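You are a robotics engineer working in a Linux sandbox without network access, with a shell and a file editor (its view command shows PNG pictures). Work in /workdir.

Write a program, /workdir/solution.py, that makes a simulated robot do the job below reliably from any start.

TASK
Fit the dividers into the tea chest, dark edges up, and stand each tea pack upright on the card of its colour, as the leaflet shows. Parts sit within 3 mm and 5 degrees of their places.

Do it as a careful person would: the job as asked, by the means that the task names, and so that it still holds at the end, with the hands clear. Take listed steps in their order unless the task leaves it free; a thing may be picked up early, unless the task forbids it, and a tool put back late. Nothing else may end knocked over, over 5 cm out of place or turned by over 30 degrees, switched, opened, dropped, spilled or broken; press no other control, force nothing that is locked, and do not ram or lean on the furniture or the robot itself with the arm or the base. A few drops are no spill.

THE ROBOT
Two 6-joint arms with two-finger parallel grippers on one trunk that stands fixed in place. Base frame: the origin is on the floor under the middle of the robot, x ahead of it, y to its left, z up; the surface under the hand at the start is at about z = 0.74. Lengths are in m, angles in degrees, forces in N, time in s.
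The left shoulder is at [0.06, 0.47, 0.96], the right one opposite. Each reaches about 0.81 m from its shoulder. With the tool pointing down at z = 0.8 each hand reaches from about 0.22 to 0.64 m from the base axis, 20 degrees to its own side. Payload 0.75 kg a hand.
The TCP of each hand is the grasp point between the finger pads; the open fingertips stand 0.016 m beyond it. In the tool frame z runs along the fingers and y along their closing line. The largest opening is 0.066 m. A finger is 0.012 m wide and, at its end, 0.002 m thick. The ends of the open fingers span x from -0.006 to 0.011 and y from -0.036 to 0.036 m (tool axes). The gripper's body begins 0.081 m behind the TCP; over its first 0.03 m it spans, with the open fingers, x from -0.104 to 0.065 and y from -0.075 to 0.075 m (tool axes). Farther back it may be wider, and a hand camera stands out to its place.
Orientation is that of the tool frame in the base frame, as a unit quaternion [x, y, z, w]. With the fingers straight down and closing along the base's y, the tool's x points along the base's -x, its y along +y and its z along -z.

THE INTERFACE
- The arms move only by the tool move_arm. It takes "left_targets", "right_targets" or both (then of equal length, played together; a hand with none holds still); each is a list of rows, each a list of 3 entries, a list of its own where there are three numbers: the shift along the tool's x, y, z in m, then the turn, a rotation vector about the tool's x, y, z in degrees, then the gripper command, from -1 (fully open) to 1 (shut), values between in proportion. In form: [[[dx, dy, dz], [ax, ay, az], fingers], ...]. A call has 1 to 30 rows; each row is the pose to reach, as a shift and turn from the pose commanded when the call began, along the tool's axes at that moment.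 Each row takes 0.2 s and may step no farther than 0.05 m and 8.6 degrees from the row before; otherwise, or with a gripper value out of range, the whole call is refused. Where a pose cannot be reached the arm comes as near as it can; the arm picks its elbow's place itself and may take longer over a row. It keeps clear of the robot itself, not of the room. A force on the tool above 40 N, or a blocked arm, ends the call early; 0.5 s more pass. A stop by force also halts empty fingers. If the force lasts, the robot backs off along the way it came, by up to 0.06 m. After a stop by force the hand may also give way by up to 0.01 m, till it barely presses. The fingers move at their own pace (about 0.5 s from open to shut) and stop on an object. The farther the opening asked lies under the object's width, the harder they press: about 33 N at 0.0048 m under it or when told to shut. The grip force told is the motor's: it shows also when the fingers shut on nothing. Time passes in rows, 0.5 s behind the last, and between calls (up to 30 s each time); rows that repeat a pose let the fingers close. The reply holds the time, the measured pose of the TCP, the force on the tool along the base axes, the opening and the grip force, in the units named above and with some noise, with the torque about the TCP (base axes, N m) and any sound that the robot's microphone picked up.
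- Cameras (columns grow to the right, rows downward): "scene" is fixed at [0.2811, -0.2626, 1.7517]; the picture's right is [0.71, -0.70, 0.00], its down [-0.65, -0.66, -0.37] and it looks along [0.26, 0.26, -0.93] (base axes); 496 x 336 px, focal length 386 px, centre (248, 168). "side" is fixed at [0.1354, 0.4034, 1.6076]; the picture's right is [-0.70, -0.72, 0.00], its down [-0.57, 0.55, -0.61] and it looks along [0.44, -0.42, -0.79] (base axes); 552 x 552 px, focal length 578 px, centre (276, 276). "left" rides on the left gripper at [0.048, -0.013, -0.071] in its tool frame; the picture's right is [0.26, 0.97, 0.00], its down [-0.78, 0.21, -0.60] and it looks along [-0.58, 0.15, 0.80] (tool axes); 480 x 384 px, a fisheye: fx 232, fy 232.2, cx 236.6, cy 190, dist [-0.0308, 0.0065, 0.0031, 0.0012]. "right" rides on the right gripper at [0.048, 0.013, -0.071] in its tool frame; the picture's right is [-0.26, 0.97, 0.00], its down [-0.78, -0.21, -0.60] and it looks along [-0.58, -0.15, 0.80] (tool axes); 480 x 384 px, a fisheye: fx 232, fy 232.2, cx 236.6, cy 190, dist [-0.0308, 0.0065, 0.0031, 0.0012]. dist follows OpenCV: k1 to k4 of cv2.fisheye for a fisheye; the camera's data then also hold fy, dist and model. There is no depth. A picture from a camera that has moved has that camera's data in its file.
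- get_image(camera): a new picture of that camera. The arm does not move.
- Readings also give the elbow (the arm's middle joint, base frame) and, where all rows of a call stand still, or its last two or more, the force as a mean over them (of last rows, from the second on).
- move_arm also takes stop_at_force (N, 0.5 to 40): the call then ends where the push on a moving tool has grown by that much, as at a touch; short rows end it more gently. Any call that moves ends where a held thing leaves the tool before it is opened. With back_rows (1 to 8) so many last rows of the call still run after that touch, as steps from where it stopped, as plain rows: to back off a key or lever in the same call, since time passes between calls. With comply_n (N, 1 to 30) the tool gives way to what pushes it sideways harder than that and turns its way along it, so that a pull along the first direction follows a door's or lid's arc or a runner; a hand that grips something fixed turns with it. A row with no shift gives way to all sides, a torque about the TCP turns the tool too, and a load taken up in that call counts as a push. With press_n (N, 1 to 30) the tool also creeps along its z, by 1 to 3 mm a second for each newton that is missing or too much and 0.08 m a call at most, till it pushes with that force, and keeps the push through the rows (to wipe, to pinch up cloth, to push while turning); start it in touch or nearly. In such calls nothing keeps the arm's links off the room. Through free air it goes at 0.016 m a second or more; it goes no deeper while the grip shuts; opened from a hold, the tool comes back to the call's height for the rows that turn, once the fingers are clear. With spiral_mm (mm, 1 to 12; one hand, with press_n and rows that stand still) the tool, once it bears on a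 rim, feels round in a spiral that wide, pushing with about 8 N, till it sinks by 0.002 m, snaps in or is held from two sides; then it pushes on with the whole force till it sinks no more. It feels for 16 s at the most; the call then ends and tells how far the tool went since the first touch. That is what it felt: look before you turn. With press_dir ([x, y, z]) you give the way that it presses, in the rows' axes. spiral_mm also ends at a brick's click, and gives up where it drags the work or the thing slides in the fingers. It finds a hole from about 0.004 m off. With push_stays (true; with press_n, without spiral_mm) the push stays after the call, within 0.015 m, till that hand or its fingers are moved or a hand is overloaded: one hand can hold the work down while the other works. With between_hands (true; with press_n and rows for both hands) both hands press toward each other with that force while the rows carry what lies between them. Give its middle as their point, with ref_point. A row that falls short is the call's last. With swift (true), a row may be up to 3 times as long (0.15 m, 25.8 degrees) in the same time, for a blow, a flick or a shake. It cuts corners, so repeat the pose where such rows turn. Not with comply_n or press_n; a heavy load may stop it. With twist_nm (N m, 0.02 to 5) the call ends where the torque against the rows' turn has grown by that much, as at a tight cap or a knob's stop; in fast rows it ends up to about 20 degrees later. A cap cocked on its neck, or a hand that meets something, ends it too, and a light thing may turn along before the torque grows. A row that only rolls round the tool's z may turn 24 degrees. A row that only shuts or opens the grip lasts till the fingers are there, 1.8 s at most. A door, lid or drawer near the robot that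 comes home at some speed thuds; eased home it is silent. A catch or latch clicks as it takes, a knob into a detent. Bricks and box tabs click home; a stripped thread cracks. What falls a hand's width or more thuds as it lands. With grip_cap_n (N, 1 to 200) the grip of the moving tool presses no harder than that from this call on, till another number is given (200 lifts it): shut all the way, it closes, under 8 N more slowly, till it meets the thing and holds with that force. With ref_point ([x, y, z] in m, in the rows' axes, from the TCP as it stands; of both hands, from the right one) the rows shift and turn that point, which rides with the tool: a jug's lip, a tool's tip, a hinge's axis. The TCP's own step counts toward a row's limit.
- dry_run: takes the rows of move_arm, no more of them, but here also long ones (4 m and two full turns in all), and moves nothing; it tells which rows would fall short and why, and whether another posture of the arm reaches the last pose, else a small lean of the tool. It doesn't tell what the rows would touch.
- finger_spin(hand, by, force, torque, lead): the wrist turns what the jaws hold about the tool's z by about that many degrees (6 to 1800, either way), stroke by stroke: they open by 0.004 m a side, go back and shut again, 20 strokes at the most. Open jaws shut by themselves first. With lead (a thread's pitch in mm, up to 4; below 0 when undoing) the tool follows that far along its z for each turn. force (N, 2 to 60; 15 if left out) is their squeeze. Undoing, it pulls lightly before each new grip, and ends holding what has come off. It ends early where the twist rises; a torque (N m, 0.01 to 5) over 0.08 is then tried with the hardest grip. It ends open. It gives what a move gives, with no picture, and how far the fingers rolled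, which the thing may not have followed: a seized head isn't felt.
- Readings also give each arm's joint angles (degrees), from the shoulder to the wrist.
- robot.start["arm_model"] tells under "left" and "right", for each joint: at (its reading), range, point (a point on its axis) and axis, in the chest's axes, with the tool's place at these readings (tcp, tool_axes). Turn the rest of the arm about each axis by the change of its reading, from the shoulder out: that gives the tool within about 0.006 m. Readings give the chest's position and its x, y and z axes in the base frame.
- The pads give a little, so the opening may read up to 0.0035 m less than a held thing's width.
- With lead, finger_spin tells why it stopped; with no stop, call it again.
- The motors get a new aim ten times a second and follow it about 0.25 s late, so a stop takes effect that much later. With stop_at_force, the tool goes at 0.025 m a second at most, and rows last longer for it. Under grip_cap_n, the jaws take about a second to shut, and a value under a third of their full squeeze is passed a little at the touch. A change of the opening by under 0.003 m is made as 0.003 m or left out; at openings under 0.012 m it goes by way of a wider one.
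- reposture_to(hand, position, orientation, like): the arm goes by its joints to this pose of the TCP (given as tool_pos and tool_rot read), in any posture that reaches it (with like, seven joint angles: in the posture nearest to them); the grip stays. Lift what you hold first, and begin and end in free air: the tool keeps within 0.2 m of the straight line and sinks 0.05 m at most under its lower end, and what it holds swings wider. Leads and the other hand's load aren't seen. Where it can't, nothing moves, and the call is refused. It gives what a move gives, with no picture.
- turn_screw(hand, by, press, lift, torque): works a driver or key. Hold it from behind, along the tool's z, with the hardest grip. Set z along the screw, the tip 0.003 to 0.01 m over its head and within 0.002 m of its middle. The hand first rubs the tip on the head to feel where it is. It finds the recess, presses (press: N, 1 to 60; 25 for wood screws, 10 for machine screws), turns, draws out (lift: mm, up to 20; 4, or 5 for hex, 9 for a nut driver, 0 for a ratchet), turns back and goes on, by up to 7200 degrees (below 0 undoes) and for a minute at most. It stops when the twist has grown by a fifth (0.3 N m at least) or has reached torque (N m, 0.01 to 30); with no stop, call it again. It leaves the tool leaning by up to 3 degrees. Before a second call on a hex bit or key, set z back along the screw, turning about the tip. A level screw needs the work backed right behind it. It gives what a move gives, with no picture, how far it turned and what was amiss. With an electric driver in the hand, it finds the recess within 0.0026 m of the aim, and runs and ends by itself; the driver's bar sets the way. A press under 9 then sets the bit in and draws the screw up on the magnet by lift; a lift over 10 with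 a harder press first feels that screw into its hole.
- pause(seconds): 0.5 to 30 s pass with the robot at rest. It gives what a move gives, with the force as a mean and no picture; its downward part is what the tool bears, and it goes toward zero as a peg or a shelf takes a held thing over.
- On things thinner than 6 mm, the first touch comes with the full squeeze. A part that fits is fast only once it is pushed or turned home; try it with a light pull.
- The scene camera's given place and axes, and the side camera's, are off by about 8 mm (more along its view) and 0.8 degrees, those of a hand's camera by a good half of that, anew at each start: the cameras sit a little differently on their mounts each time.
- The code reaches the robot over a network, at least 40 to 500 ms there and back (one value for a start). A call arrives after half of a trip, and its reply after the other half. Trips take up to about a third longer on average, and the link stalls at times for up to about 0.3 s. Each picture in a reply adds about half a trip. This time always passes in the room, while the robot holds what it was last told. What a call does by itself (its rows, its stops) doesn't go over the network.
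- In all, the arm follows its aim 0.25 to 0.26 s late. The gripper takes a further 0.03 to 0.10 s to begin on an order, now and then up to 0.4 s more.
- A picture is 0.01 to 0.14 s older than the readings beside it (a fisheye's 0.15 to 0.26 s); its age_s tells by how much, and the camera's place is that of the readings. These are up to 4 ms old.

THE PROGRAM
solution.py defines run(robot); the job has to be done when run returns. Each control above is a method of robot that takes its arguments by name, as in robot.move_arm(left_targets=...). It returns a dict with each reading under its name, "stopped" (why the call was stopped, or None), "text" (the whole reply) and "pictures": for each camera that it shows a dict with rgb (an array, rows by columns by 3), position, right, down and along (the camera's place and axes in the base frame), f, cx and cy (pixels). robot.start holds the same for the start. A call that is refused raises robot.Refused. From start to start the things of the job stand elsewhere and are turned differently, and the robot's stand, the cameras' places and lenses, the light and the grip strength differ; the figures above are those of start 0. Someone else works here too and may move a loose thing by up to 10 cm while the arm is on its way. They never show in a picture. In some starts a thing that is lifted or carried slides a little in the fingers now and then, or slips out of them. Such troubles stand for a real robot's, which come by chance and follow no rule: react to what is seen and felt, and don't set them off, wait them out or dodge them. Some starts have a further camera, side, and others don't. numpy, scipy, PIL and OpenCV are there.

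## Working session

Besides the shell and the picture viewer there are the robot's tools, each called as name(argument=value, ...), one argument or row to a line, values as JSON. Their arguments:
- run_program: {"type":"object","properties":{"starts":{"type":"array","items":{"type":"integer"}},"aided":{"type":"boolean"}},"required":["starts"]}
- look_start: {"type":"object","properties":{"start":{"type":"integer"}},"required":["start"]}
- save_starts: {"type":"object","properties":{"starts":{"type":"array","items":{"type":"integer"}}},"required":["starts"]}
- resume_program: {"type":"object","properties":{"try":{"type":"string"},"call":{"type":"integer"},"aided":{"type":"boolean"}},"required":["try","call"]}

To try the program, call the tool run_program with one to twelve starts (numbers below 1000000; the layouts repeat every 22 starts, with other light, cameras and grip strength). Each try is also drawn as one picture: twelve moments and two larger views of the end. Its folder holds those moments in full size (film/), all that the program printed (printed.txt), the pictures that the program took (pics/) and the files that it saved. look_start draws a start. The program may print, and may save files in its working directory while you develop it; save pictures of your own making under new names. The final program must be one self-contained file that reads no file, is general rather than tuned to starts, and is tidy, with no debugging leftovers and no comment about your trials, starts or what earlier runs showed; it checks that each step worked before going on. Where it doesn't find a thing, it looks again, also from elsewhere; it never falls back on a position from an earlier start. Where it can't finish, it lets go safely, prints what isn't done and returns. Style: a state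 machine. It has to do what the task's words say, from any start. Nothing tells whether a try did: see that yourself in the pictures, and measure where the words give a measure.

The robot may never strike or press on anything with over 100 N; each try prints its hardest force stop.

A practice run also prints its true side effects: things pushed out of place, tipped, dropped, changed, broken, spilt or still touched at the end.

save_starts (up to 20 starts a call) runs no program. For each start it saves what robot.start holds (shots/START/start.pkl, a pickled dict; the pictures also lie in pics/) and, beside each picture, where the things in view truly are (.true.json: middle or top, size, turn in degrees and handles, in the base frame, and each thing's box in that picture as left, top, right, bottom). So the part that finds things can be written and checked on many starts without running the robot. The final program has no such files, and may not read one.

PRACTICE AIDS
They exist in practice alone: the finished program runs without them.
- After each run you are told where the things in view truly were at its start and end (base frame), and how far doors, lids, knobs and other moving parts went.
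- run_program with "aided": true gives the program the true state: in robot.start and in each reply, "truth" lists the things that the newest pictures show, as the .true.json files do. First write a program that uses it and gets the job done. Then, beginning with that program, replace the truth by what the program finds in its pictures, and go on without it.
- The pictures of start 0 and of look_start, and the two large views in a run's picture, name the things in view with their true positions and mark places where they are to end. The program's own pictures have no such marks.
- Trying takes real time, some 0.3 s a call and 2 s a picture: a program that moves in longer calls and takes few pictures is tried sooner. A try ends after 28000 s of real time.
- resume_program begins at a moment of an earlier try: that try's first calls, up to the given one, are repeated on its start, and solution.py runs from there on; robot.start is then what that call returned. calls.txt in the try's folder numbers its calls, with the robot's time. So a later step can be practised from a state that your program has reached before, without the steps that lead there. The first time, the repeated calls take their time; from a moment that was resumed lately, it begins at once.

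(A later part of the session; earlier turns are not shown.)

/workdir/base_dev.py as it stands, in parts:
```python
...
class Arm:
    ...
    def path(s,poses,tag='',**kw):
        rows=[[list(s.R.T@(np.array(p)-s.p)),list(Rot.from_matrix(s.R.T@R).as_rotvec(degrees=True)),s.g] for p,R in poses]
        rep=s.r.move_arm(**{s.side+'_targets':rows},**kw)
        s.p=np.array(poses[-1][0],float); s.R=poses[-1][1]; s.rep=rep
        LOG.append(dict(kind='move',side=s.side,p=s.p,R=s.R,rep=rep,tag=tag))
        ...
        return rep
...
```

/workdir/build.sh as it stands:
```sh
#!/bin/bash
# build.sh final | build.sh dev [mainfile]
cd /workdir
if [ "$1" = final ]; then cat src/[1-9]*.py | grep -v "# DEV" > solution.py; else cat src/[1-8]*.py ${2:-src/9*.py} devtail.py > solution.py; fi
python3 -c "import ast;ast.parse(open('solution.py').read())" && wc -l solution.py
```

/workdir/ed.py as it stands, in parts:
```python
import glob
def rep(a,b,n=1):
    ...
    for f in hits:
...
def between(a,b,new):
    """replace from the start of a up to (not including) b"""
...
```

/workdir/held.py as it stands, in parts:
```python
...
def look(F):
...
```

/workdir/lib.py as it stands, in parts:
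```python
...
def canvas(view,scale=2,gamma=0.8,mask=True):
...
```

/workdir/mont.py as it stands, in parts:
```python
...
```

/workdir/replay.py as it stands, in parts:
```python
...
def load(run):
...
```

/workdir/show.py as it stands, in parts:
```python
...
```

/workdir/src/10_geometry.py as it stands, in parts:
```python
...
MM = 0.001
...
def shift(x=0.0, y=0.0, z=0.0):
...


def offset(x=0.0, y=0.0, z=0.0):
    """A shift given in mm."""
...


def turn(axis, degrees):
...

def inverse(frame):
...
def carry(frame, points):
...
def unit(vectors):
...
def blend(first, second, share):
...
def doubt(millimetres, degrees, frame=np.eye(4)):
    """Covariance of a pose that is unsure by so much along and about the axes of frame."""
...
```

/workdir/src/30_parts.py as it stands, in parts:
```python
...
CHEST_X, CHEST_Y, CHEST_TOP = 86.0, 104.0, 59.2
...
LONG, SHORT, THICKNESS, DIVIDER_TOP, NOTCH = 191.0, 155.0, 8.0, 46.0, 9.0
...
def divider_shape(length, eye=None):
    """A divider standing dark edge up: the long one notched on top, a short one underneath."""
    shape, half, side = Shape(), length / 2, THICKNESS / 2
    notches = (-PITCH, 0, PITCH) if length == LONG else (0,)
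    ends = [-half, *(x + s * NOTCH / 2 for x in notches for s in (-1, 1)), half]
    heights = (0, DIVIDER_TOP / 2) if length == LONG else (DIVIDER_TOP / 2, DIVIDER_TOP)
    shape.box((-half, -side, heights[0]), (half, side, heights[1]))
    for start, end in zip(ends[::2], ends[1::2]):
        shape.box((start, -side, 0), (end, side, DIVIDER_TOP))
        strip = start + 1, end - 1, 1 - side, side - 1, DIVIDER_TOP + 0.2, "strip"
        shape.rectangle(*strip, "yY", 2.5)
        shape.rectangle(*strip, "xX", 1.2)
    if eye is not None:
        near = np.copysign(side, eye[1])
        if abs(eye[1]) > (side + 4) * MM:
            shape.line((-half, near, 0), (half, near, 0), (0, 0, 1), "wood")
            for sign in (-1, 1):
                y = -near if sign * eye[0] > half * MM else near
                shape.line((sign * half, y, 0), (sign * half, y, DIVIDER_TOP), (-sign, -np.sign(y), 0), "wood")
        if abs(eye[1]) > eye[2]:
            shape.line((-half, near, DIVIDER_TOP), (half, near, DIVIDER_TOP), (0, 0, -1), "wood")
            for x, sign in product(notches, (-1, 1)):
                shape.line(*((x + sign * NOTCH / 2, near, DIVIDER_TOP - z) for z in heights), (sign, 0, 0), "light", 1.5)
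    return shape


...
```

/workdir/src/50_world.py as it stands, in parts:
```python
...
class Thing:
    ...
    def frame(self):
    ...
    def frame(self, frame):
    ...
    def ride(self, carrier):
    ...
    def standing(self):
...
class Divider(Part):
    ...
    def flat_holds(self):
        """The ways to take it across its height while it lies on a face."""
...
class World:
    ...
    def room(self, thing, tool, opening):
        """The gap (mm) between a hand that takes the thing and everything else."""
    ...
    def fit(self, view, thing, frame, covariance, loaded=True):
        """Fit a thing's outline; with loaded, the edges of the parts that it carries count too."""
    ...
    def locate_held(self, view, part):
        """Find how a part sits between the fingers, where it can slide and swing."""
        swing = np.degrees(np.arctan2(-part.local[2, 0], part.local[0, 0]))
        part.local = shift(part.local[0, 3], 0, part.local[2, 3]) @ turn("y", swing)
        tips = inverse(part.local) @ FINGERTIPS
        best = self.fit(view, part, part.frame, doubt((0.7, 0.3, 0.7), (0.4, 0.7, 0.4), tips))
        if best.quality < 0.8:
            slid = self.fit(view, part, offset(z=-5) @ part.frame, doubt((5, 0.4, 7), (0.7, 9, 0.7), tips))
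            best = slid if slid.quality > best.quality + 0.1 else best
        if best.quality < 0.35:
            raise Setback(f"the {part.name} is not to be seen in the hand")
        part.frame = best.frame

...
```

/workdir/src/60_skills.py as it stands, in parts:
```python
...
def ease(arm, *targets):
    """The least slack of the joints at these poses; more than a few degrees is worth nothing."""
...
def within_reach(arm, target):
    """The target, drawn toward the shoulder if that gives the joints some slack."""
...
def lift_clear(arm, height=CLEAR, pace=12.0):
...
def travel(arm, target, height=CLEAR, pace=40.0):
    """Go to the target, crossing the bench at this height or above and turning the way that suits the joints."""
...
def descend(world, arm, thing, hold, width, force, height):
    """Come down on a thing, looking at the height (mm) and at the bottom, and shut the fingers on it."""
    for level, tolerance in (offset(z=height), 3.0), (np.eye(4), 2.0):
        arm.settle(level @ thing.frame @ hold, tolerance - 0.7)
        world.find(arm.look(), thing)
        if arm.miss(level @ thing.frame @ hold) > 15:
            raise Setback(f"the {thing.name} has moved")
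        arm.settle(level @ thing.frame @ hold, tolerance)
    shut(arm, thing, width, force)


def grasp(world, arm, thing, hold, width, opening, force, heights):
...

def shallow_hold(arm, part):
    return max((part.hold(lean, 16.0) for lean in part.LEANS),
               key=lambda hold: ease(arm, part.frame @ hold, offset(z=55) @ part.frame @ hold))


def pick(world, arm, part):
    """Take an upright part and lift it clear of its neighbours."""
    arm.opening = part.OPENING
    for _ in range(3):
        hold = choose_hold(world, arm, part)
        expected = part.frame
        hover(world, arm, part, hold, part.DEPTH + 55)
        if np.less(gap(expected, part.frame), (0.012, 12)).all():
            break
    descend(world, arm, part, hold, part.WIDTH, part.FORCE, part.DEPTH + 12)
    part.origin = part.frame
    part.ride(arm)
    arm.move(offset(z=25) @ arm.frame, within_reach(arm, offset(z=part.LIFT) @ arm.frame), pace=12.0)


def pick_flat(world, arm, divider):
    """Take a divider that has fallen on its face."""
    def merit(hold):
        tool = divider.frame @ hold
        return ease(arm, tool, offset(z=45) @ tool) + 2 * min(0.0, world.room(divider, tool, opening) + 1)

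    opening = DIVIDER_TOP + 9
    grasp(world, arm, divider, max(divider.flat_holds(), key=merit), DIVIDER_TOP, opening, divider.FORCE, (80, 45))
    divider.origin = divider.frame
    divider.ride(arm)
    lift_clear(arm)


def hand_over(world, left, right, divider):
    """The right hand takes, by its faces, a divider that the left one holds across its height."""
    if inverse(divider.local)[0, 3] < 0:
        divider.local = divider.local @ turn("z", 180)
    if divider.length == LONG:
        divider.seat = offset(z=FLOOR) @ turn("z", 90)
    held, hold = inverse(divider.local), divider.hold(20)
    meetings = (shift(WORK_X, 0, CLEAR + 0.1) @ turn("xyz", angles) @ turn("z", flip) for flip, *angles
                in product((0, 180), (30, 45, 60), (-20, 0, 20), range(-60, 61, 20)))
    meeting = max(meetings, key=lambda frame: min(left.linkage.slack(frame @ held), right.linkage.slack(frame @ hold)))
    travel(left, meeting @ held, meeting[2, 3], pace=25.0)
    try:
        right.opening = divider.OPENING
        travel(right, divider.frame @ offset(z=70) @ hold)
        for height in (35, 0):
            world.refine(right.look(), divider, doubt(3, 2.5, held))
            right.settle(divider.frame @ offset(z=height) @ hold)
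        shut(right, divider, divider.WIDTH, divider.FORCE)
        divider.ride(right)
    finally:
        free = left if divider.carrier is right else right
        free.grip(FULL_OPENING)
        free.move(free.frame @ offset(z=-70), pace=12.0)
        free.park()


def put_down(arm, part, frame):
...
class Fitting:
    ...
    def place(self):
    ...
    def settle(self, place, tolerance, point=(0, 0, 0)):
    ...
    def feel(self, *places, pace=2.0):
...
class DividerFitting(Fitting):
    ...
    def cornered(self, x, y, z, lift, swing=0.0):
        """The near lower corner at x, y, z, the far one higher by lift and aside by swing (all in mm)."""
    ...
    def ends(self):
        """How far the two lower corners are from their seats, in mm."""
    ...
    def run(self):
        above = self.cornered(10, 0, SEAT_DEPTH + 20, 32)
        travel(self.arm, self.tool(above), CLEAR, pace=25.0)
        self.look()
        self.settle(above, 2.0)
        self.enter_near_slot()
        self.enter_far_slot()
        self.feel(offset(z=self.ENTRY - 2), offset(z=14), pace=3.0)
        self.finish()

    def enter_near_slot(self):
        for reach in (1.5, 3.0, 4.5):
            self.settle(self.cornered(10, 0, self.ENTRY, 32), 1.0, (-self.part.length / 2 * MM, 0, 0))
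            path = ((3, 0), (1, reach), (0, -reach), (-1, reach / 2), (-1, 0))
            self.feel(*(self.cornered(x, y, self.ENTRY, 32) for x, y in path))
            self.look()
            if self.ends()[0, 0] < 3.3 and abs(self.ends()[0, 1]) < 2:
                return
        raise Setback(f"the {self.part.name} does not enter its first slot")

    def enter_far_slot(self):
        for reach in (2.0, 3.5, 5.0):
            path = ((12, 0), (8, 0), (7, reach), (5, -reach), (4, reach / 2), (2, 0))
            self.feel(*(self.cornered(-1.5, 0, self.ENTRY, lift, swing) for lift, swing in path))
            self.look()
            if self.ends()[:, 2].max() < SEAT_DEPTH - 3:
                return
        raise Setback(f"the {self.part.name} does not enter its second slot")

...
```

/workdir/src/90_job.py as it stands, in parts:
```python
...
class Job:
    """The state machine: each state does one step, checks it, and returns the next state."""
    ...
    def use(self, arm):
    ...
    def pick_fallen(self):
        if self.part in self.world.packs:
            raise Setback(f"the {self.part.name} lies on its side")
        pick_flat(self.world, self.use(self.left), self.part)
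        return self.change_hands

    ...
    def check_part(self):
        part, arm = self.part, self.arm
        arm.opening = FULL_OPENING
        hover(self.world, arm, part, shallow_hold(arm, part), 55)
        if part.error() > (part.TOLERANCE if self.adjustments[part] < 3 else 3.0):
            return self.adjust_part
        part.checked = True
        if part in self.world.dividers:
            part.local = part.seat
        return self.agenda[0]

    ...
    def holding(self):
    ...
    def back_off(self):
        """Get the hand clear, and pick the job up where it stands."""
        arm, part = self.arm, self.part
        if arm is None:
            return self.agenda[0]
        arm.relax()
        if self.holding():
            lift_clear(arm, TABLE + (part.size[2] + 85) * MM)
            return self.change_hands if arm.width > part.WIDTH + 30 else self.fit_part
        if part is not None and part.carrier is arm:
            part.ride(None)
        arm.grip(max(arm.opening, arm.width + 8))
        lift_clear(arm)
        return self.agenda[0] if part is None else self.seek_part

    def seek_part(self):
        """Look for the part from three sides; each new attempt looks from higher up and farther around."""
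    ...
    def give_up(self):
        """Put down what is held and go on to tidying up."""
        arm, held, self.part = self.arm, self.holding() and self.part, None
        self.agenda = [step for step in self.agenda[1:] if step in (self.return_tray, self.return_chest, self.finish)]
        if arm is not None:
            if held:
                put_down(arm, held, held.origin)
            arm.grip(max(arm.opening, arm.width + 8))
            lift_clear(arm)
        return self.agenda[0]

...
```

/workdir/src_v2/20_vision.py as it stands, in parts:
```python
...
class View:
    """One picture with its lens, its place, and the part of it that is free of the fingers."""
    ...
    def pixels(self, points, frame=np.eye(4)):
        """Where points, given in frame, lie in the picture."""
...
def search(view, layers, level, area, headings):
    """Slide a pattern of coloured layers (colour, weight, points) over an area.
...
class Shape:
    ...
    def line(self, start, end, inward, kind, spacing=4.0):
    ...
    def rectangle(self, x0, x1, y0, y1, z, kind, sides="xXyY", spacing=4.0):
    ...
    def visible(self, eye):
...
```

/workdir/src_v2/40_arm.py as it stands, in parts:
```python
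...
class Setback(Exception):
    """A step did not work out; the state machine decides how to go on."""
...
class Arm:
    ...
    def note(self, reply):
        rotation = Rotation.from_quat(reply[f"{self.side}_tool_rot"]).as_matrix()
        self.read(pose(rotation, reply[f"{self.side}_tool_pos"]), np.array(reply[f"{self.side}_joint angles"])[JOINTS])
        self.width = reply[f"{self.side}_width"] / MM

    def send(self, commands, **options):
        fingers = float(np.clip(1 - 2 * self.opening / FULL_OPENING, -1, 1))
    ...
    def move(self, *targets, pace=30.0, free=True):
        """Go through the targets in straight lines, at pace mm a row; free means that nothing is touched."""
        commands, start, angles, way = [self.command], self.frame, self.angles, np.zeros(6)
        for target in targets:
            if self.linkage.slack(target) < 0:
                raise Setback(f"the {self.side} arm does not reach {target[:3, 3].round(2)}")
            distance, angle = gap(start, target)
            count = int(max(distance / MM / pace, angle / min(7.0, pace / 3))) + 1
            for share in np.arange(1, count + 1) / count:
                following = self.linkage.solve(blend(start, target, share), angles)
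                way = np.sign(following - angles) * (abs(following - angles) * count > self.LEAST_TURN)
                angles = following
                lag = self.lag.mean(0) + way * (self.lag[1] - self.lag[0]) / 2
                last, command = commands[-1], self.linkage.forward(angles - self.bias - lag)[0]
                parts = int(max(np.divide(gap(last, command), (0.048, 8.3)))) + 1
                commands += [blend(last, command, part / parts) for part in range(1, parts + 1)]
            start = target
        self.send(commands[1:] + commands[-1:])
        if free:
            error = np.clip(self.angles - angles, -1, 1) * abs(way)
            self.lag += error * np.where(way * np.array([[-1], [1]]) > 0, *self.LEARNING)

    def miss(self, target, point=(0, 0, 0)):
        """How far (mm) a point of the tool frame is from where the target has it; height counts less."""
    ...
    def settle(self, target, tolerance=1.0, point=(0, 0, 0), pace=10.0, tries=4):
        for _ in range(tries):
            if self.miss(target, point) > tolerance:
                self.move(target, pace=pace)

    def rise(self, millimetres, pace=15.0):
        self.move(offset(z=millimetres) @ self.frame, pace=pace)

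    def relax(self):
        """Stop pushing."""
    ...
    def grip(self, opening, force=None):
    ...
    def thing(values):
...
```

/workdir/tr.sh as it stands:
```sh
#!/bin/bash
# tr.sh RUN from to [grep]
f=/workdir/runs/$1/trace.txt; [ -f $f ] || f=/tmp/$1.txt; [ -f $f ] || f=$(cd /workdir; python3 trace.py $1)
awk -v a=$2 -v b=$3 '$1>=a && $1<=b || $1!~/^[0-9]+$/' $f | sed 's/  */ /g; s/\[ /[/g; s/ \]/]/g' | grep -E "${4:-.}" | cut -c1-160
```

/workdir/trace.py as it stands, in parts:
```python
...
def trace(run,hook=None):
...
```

```bash
cd /workdir && grep -h SLID runs/02[013]*/trace.txt | sed 's/  */ /g' | cut -c1-80 | head -20; cat > /tmp/o.py <<'E'
import sys; sys.path.insert(0,'/workdir')
from lib import *
ims=[]
for r,i in (('021_start22',151),('021_start26',63),('023_start3',96),('021_start31',74)):
    d=next(d for d in pickle.load(open(f'/tmp/held/{r}.pkl','rb')) if d['i']==i)
    v=View.__new__(View); v.__dict__=d['view']; v.rgb=v.rgb.astype(np.float32); a=canvas(v,2,0.6,False); b=a.copy()
    F=d['tool']@d['post']; eye=carry(inverse(F),v.place[:3,3]); s=divider_shape(LONG if d['k']==4 else SHORT,eye); print(eye*1e3)
    for p in v.pixels(s.points[s.visible(eye)],F): cv2.circle(b,tuple(np.round((p*2+.5)*16).astype(int)),16,(0,255,0),-1,cv2.LINE_AA,4)
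    ims+=[a[:640,340:540],b[:640,340:540]] if r!='023_start3' else [a[:640,380:580],b[:640,380:580]]
cv2.imwrite('v/m.png',np.hstack(ims))
E
sed -i 's/340:540/420:620/g' /tmp/o.py; python3 /tmp/o.py
```

```text
 125 SLID short divider [-10.1 0.1 -2.3] [ 0.69 9.37 -0.28]
 171 SLID short divider [-1.5 0.8 -2.2] [-0.15 2.54 -0.08]
 319 SLID red pack [ 2.4 -0.3 -3. ] [ 0.37 -0.23 0.14]
 113 SLID short divider [-1.2 1. 0.5] [0.42 3.73 0.22]
 147 SLID short divider [ 0.6 -0.5 4. ] [ 0.52 -0.99 0.12]
 199 SLID short divider [-1.6 -1.1 0.6] [-0.87 3.27 -0.04]
 247 SLID black pack [ 3.1 -0.5 -6.3] [ 0.04 -1.94 0.08]
 354 SLID yellow pack [ 0.8 -0.5 -5.9] [-0.14 -0.4 -0.15]
 455 SLID green pack [-2.7 -1.1 1.5] [0.7 3.82 1.72]
 264 SLID yellow pack [ 0. -0.9 -3.7] [-0.02 0.64 0.19]
 302 SLID green pack [ 1.4 -0.4 -4.9] [ 0.21 -0.65 0.14]
 412 SLID white pack [ 0. -0.5 -5. ] [-0.07 -0.38 0.18]
 268 SLID black pack [ 0.7 0.3 -5. ] [ 0.22 -0.71 0.07]
 132 SLID short divider [-4.5 1.4 -2.6] [0.53 6.61 0.6 ]
 276 SLID blue pack [-0.2 -1.4 -9.6] [-0.44 0.46 -0.06]
 387 SLID red pack [ 0.7 -0.2 -13. ] [-0.18 -0.39 -0.42]
 422 SLID orange pack [ 2.2 2.1 -6.1] [ 0.42 -1.99 -0.29]
 213 SLID blue pack [ 0.7 0.3 -3.7] [ 0.2 -0.67 0.14]
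 260 SLID yellow pack [ 1.3 -0.2 -6.2] [-0.17 -0.41 -0.1 ]
 308 SLID orange pack [ 1.1 0.3 -3.2] [ 0.21 -1.61 0.07]
[-76.69 -13.77  99.77]
[-78.89 -11.92 106.43]
[-91.2   10.86  83.64]
[-77.    -9.19  96.22]
```

View /workdir/v/m.png

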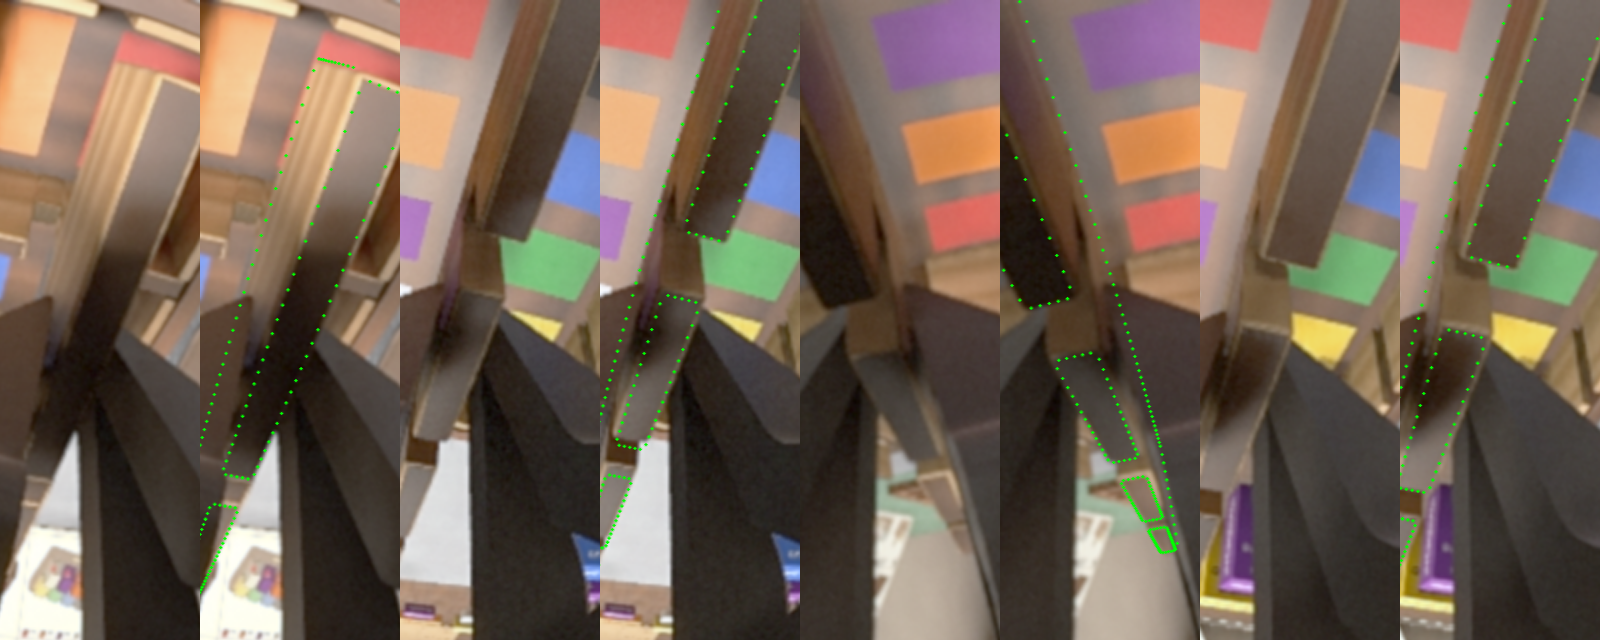

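```bash
cd /workdir && sed -i '$d' t_held.py && python3 - <<'E'
from ed import *
import os
rep('shape.rectangle(*strip, "xX", 1.2)','shape.rectangle(*strip, "xX", 0.4)'); os.system('python3 t_held.py')
rep('''        if abs(eye[1]) > eye[2]:
''','''        if abs(eye[0]) > (half + 4) * MM:
            end = np.copysign(half, eye[0])
            shape.line((end, -side, 0), (end, side, 0), (0, 0, 1), "wood", 0.8)
        if abs(eye[1]) > eye[2]:
'''); os.system('python3 t_held.py')
rep('if best.quality < 0.8:\n            slid','if best.quality < 0.9:\n            slid'); rep('slid.quality > best.quality + 0.1','slid.quality > best.quality + 0.05'); os.system('python3 t_held.py')
E
```

```text
120
as run median [ 0.03 -0.69] rms [0.87 1.1 ] >2.5: [2 5] lost 0
x off 5 median [ 1.76 -1.23] rms [3.74 2.37] >2.5: [54 28] lost 1
slid median [ 0.45 -0.74] rms [2.65 3.02] >2.5: [20 36] lost 1
120
as run median [ 0.02 -0.69] rms [0.86 1.1 ] >2.5: [2 5] lost 0
x off 5 median [ 1.72 -1.21] rms [4.22 2.57] >2.5: [53 30] lost 1
slid median [ 0.49 -0.79] rms [2.92 3.07] >2.5: [22 40] lost 1
120
as run median [ 0.02 -0.69] rms [0.94 1.1 ] >2.5: [3 4] lost 0
x off 5 median [ 1.54 -1.22] rms [4.47 2.79] >2.5: [46 36] lost 1
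slid median [ 0.6  -0.85] rms [3.18 3.21] >2.5: [26 42] lost 1
```

```bash
cd /workdir && python3 - <<'E'
from ed import *
import os,time
between('        if abs(eye[0]) > (half + 4)','        if abs(eye[1]) > eye[2]','')
rep('''            slid = self.fit(view, part, offset(z=-5) @ part.frame, doubt((5, 0.4, 7), (0.7, 9, 0.7), tips))
''','''            slid = max((self.fit(view, part, part.frame @ offset(x, 0, z), doubt((2.5, 0.4, 4), (0.5, 5, 0.5), tips))
                        for x, z in product((-5, 0, 5), (0, -6, -12))), key=lambda fit: fit.quality)
''');t=time.time(); os.system('python3 t_held.py'); print(time.time()-t)
rep('if best.quality < 0.9:\n            slid','if best.quality < 0.8:\n            slid'); rep('slid.quality > best.quality + 0.05','slid.quality > best.quality + 0.1'); os.system('python3 t_held.py')
E
```

```text
120
as run median [ 0.14 -0.71] rms [0.86 1.79] >2.5: [ 1 11] lost 0
x off 5 median [ 0.48 -0.92] rms [2.01 2.45] >2.5: [12 28] lost 0
slid median [ 0.3  -0.62] rms [1.71 1.82] >2.5: [ 7 17] lost 1
120
as run median [ 0.03 -0.67] rms [0.79 1.08] >2.5: [1 5] lost 0
x off 5 median [ 0.87 -1.08] rms [2.51 2.42] >2.5: [28 24] lost 0
slid median [ 0.12 -0.54] rms [1.4  1.78] >2.5: [ 8 16] lost 1
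72.53964805603027
```

```bash
cd /workdir && python3 - <<'E'
import re,glob,numpy as np
F=[];W=[]
for f in glob.glob('runs/02[01]*/trace.txt'):
    st=''
    for l in open(f):
        if 'STATE' in l or '  >' in l: st=l.split()[2]
        m=re.search(r' move . .*err \[(.*?)\].*F=\[(.*?)\]',l)
        if m:
            v=np.array(m[2].split(','),float); F.append(v)
            if v[2]>12: W.append((f[5:8]+f[14:16],l.split()[0],st,m[1].split()[2],v[2].item()))
F=np.array(F); print(len(F),np.percentile(F[:,2],[1,50,99,99.9]),np.percentile(np.linalg.norm(F,axis=1),[50,99,99.9])); print(len(W),W[:14])
E
```

```text
5032 [-2.4    -0.2     1.769   2.2969] [1.86010752 5.76894259 6.58253379]
0 []
```

```bash
cd /workdir && python3 - <<'E'
from ed import *
rep('if best.quality < 0.8:\n            slid','if best.quality < 0.85:\n            slid'); rep('slid.quality > best.quality + 0.1','slid.quality > best.quality + 0.08')
between('    def enter_near_slot','            self.look()\n            if self.ends()[:, 2].max()','''    def enter_near_slot(self):
        """Press the corner to the lining and sweep it across the slot; the slot's floor shows how far it reaches."""
        for sweep, leeway in (1.5, 3.3), (3.0, 4.0), (4.5, 8.0):
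            self.settle(self.cornered(10, 0, self.ENTRY, 32), 1.0, (-self.part.length / 2 * MM, 0, 0))
            path = ((3, 0), (1, sweep), (0, -sweep), (0.5 - sweep, sweep / 2), (0.5 - sweep, 0))
            self.feel(*(self.cornered(x, y, self.ENTRY, 32) for x, y in path))
            self.look()
            x, y, _ = self.ends()[0]
            if x < leeway and abs(y) < 2:
                self.part.local = self.part.local @ offset(min(0.0, 2.0 - x))
                return
        raise Setback(f"the {self.part.name} does not enter its first slot")

    def enter_far_slot(self):
        for sweep in (2.0, 3.5, 5.0):
            path = ((12, 0), (8, 0), (7, sweep), (5, -sweep), (4, sweep / 2), (2, 0))
            self.feel(*(self.cornered(0.5 - sweep, 0, self.ENTRY, lift, swing) for lift, swing in path))
''')
rep('''        self.width = reply[f"{self.side}_width"] / MM
''','''        self.width = reply[f"{self.side}_width"] / MM
        self.pressing = np.linalg.norm(reply[f"{self.side}_ft_force"]) > 15
''')
rep('        if free:\n','        if free and not self.pressing:\n')
rep('''            if self.miss(target, point) > tolerance:
                self.move(target, pace=pace)
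''','''            if self.miss(target, point) > tolerance:
                self.move(target, pace=pace)
            if self.pressing:
                return self.relax()
''')
rep('''        arm.settle(level @ thing.frame @ hold, tolerance)
''','''        arm.settle(level @ thing.frame @ hold, tolerance)
    if arm.miss(thing.frame @ hold) > 5:
        raise Setback(f"the fingers do not get round the {thing.name}")
''')
between('def pick_flat','    divider.origin = divider.frame','''def pick_flat(world, arm, divider, attempt):
    """Take a divider that has fallen on its face, in another way at each attempt."""
    def merit(hold):
        tool = offset(z=4) @ divider.frame @ hold
        return ease(arm, tool, offset(z=45) @ tool) + 2 * min(5.0, world.room(divider, tool, opening))

    opening = DIVIDER_TOP + 9
    hold = sorted(divider.flat_holds(), key=merit, reverse=True)[2 * attempt]
    grasp(world, arm, divider, hold, DIVIDER_TOP, opening, divider.FORCE, (70, 25))
''')
between('''        arm, held, self.part =''','            arm.grip(max(arm.opening, arm.width + 8))\n            lift_clear(arm)\n        return self.agenda[0]\n\n    # ---','''        arm, held, self.part = self.arm, self.holding() and self.part, None
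        self.agenda = [step for step in self.agenda[1:] if step in (self.return_tray, self.return_chest, self.finish)]
        if held:
            beside = self.world.chest.standing() @ offset(15 - CHEST_X, arm.sign * 2 * CHEST_Y) @ turn("z", -90 * arm.sign)
            with suppress(Setback):
                put_down(arm, held, held.origin if ease(arm, held.origin @ inverse(held.local)) > 0 else beside)
        if arm is not None:
''')
E
./tr.sh 023_start13 121 127 | cut -c1-125 | sed 's/ divider//; s/\] \[[^]]*\] w=/] w=/'; ./tr.sh 023_start3 155 161 fit| cut -c1-125 | sed 's/ divider//'; python3 show.py 023_start13 3 0.5 123 125 127 | tail -1; python3 - <<'E'
import glob,json,numpy as np
X=[]
for f in glob.glob('/workdir/shots/*/pics/*.true.json')+glob.glob('/workdir/shots/*/*.true.json'):
    d=json.load(open(f)); d=d if isinstance(d,list) else next(v for v in d.values() if isinstance(v,list))
    X+=[t['centre'][0] for t in d if t['name']=='tea tray']
print(len(X),min(X),max(X))
E
```

```text
 121 move r [333. -49. 850.] err [0.1 0.6 0.1] w=17.8 F=[-0.6, 0.0, -1.9]
 121 STATE check_part long t=220
 122 move r [333. -44. 852.] err [0.2 -0.9 0.3] w=66.0 F=[0.7, 0.1, 1.7]
 123 fit chest q=0.94 n=583 d= [-0.8 1.8 -0.3] [0.27 0.14 0.31]
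 123 fit long q=0.72 n=154 d= [0.4 0.1 0.3] [0.62 -0.11 0.08]
 123 CHECK long 0.5 [0.4 0.1 0.3] [0.62 -0.11 0.08]
 123 STATE fit_long_divider long t=222
 123 STATE fit_short_dividers None t=222
 123 STATE pick_part middle t=222
 124 move r [333. -45. 930.] err [-0.2 1. -1.4] w=66.0 F=[-0.8, 0.3, -1.4]
 126 move l [552. 353. 866.] err [-4.6 0.6 -6.4] w=30.0 F=[-3.0, 0.0, -0.7]
 127 fit holder q=0.67 n=471 d= [-0.8 0.3 -0.7] [-0.22 -0.52 0.06]
 127 fit holder q=0.67 n=471 d= [-0.8 0.3 -0.7] [-0.23 -0.52 0.06]
 127 fit holder q=0.68 n=471 d= [3.7 -1.2 -0.7] [-0.23 -0.52 0.06]
 127 fit holder q=0.39 n=482 d= [-0. -23.8 -0.1] [0.4 -0.13 -0.48]
 127 fit holder q=0.29 n=389 d= [-0.2 -4.8 -0.1] [-0.03 -0.09 0.05]
 127 fit holder q=0.44 n=468 d= [-0.8 -0.2 -0.6] [-0.27 -0.1 -0.18]
 127 fit holder q=0.64 n=368 d= [-12. 0.1 0.] [0.06 0.01 -0.07]
 127 fit middle q=0.02 n=132 d= [1.1 -2. 0.6] [2.84 -0.03 0.68]
 127 PRINT pick_part: the middle is not where it was
 127 STATE back_off middle t=231
 155 fit right q=0.50 n=52 d= [0.6 0.1 0.3] [0.39 0.11 0.21]
 155 fit right q=0.54 n=50 d= [1.5 0. 8.1] [0.48 -2.03 0.18]
 155 fit chest q=0.88 n=307 d= [0.6 0.3 0.3] [0.09 -0.01 0.12]
 158 fit right q=0.35 n=39 d= [-0.3 0.1 -0.1] [0.27 -0.66 0.35]
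 158 fit right q=0.22 n=22 d= [-0.7 0.2 4.7] [0.3 -0.13 0.55]
 158 PRINT fit_part: the right is not to be seen in the hand
 160 STATE fit_part right t=268
60 0.485 0.574Traceback (most recent call last):
  File "/workdir/show.py", line 9, in <module>
    im=cv2.resize(cv2.imdecode(list(L[i][2]['pictures'].values())[0]['rgb'],1)[:,:,::-1],None,fx=2,fy=2,interpolation=cv2.INTER_CUBIC); cv2.putText(im,str(i),(5,25),0,0.8,(0,255,255),2); ims.append(im)
                               ~~~~~~~~~~~~~~~~~~~~~~~~~~~~~~~~~~^^^
IndexError: list index out of range
```

View /workdir/v/m.png

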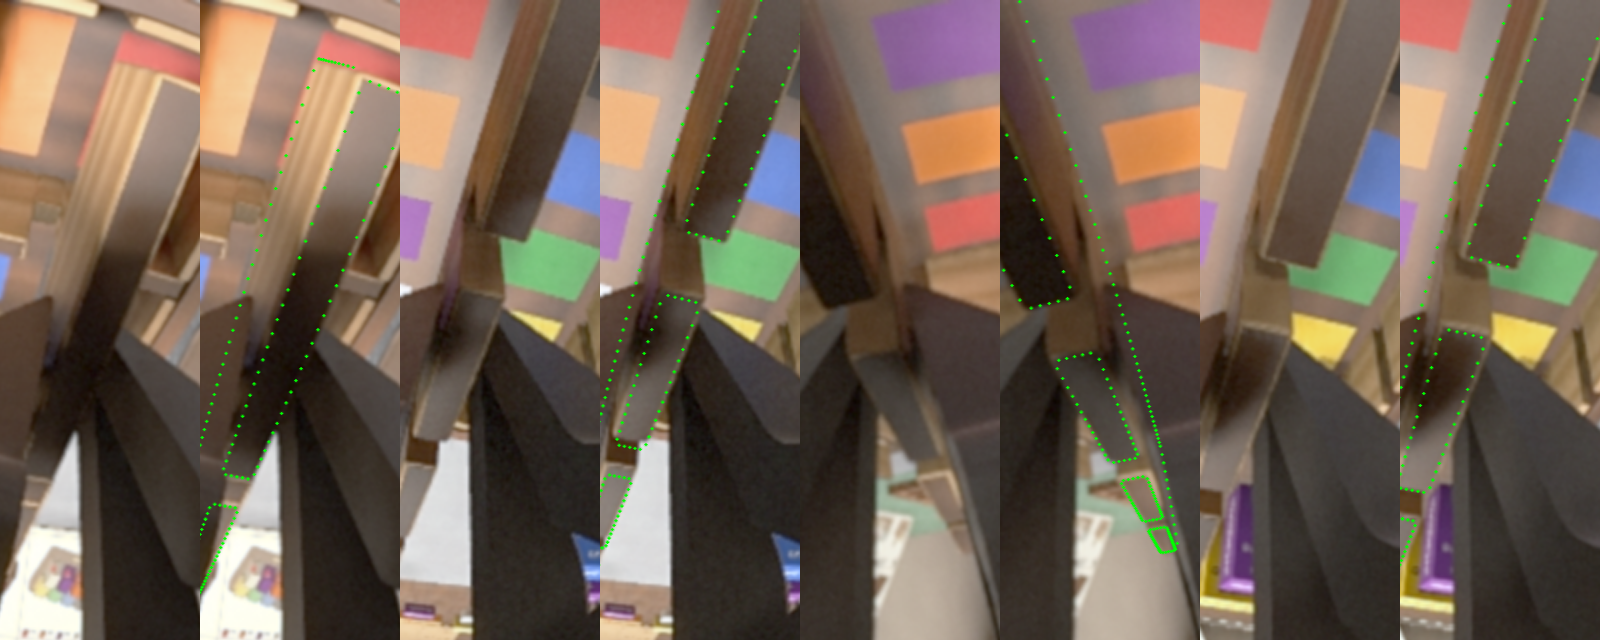

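```bash
cd /workdir && python3 - <<'E'
from ed import *
rep('''    held, hold = inverse(divider.local), divider.hold(20)
''','''    held, hold = inverse(divider.local), easiest_hold(right, divider, world.chest.frame @ divider.seat, divider.DEPTH)
''')
between('def shallow_hold','def pick(','''def easiest_hold(arm, part, frame, depth=16.0):
    holds = (part.hold(lean, depth) for lean in part.LEANS)
    return max(holds, key=lambda hold: ease(arm, frame @ hold, offset(z=55) @ frame @ hold))


''')
rep('shallow_hold(arm, part)','easiest_hold(arm, part, part.frame)',2)
rep('self.use(self.left), self.part)','self.use(self.left), self.part, self.failures[self.pick_fallen, self.part])')
E
cat > tail_drop.py <<'E'

def run(robot):
    job=Job(robot); w=job.world
    rng=np.random.default_rng(int(abs(robot.start['left_tool_pos'][0])*1e6))
    P=list(rng.permutation(w.packs))
    todo={w.dividers[0]:0,w.dividers[rng.integers(1,4)]:rng.integers(3),P[0]:0,P[1]:1,P[2]:2}; fp,pp=job.fit_part,job.pick_part
    shove={P[3],P[4],w.dividers[rng.integers(4)]}; far={P[5]}
    def pick_part():
        part=job.part
        if part in shove:
            shove.remove(part); t=part.carrier or part; t.frame=shift(*unit(rng.normal(size=2))*rng.uniform(.04,.1))@t.frame@turn('z',rng.normal()*12)
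        if part in far:
            far.remove(part); arm=job.use(job.right); lift_clear(arm,1.0); arm.send([offset(20*k,-5*k)@arm.command for k in range(1,26)])
        return pp()
    def fit_part():
        part,arm=job.part,job.arm
        if part in todo:
            kind=todo.pop(part); s=rng.choice([-1,1]); seat=w.chest.frame@part.seat; D=part in w.dividers
            if kind==0 and D: T=part.origin@offset(rng.normal()*6,-s*rng.uniform(8,14),rng.uniform(22,40))@turn('z',rng.normal()*3)@turn('x',s*rng.uniform(10,18))
            elif kind==0: T=part.origin@offset(*rng.normal(size=2)*6,80)@turn('z',rng.normal()*8)@turn('x',s*8)
            elif kind==1: T=blend(part.frame,seat@offset(z=100),.55)
            else: T=seat@offset(*rng.normal(size=2)*4,75)
            travel(arm,within_reach(arm,T@inverse(part.local)),arm.frame[2,3],pace=20.); arm.grip(arm.width+14); part.ride(None); lift_clear(arm,.92); arm.grip(0.)
            raise Setback(f'drop{kind} '+part.name)
        return fp()
    job.fit_part,job.pick_part=fit_part,pick_part; job.run()
E
cat src/90_job.py tail_drop.py > exp_drop.py; ./build.sh dev exp_drop.py
```

```text
1684 solution.py
```

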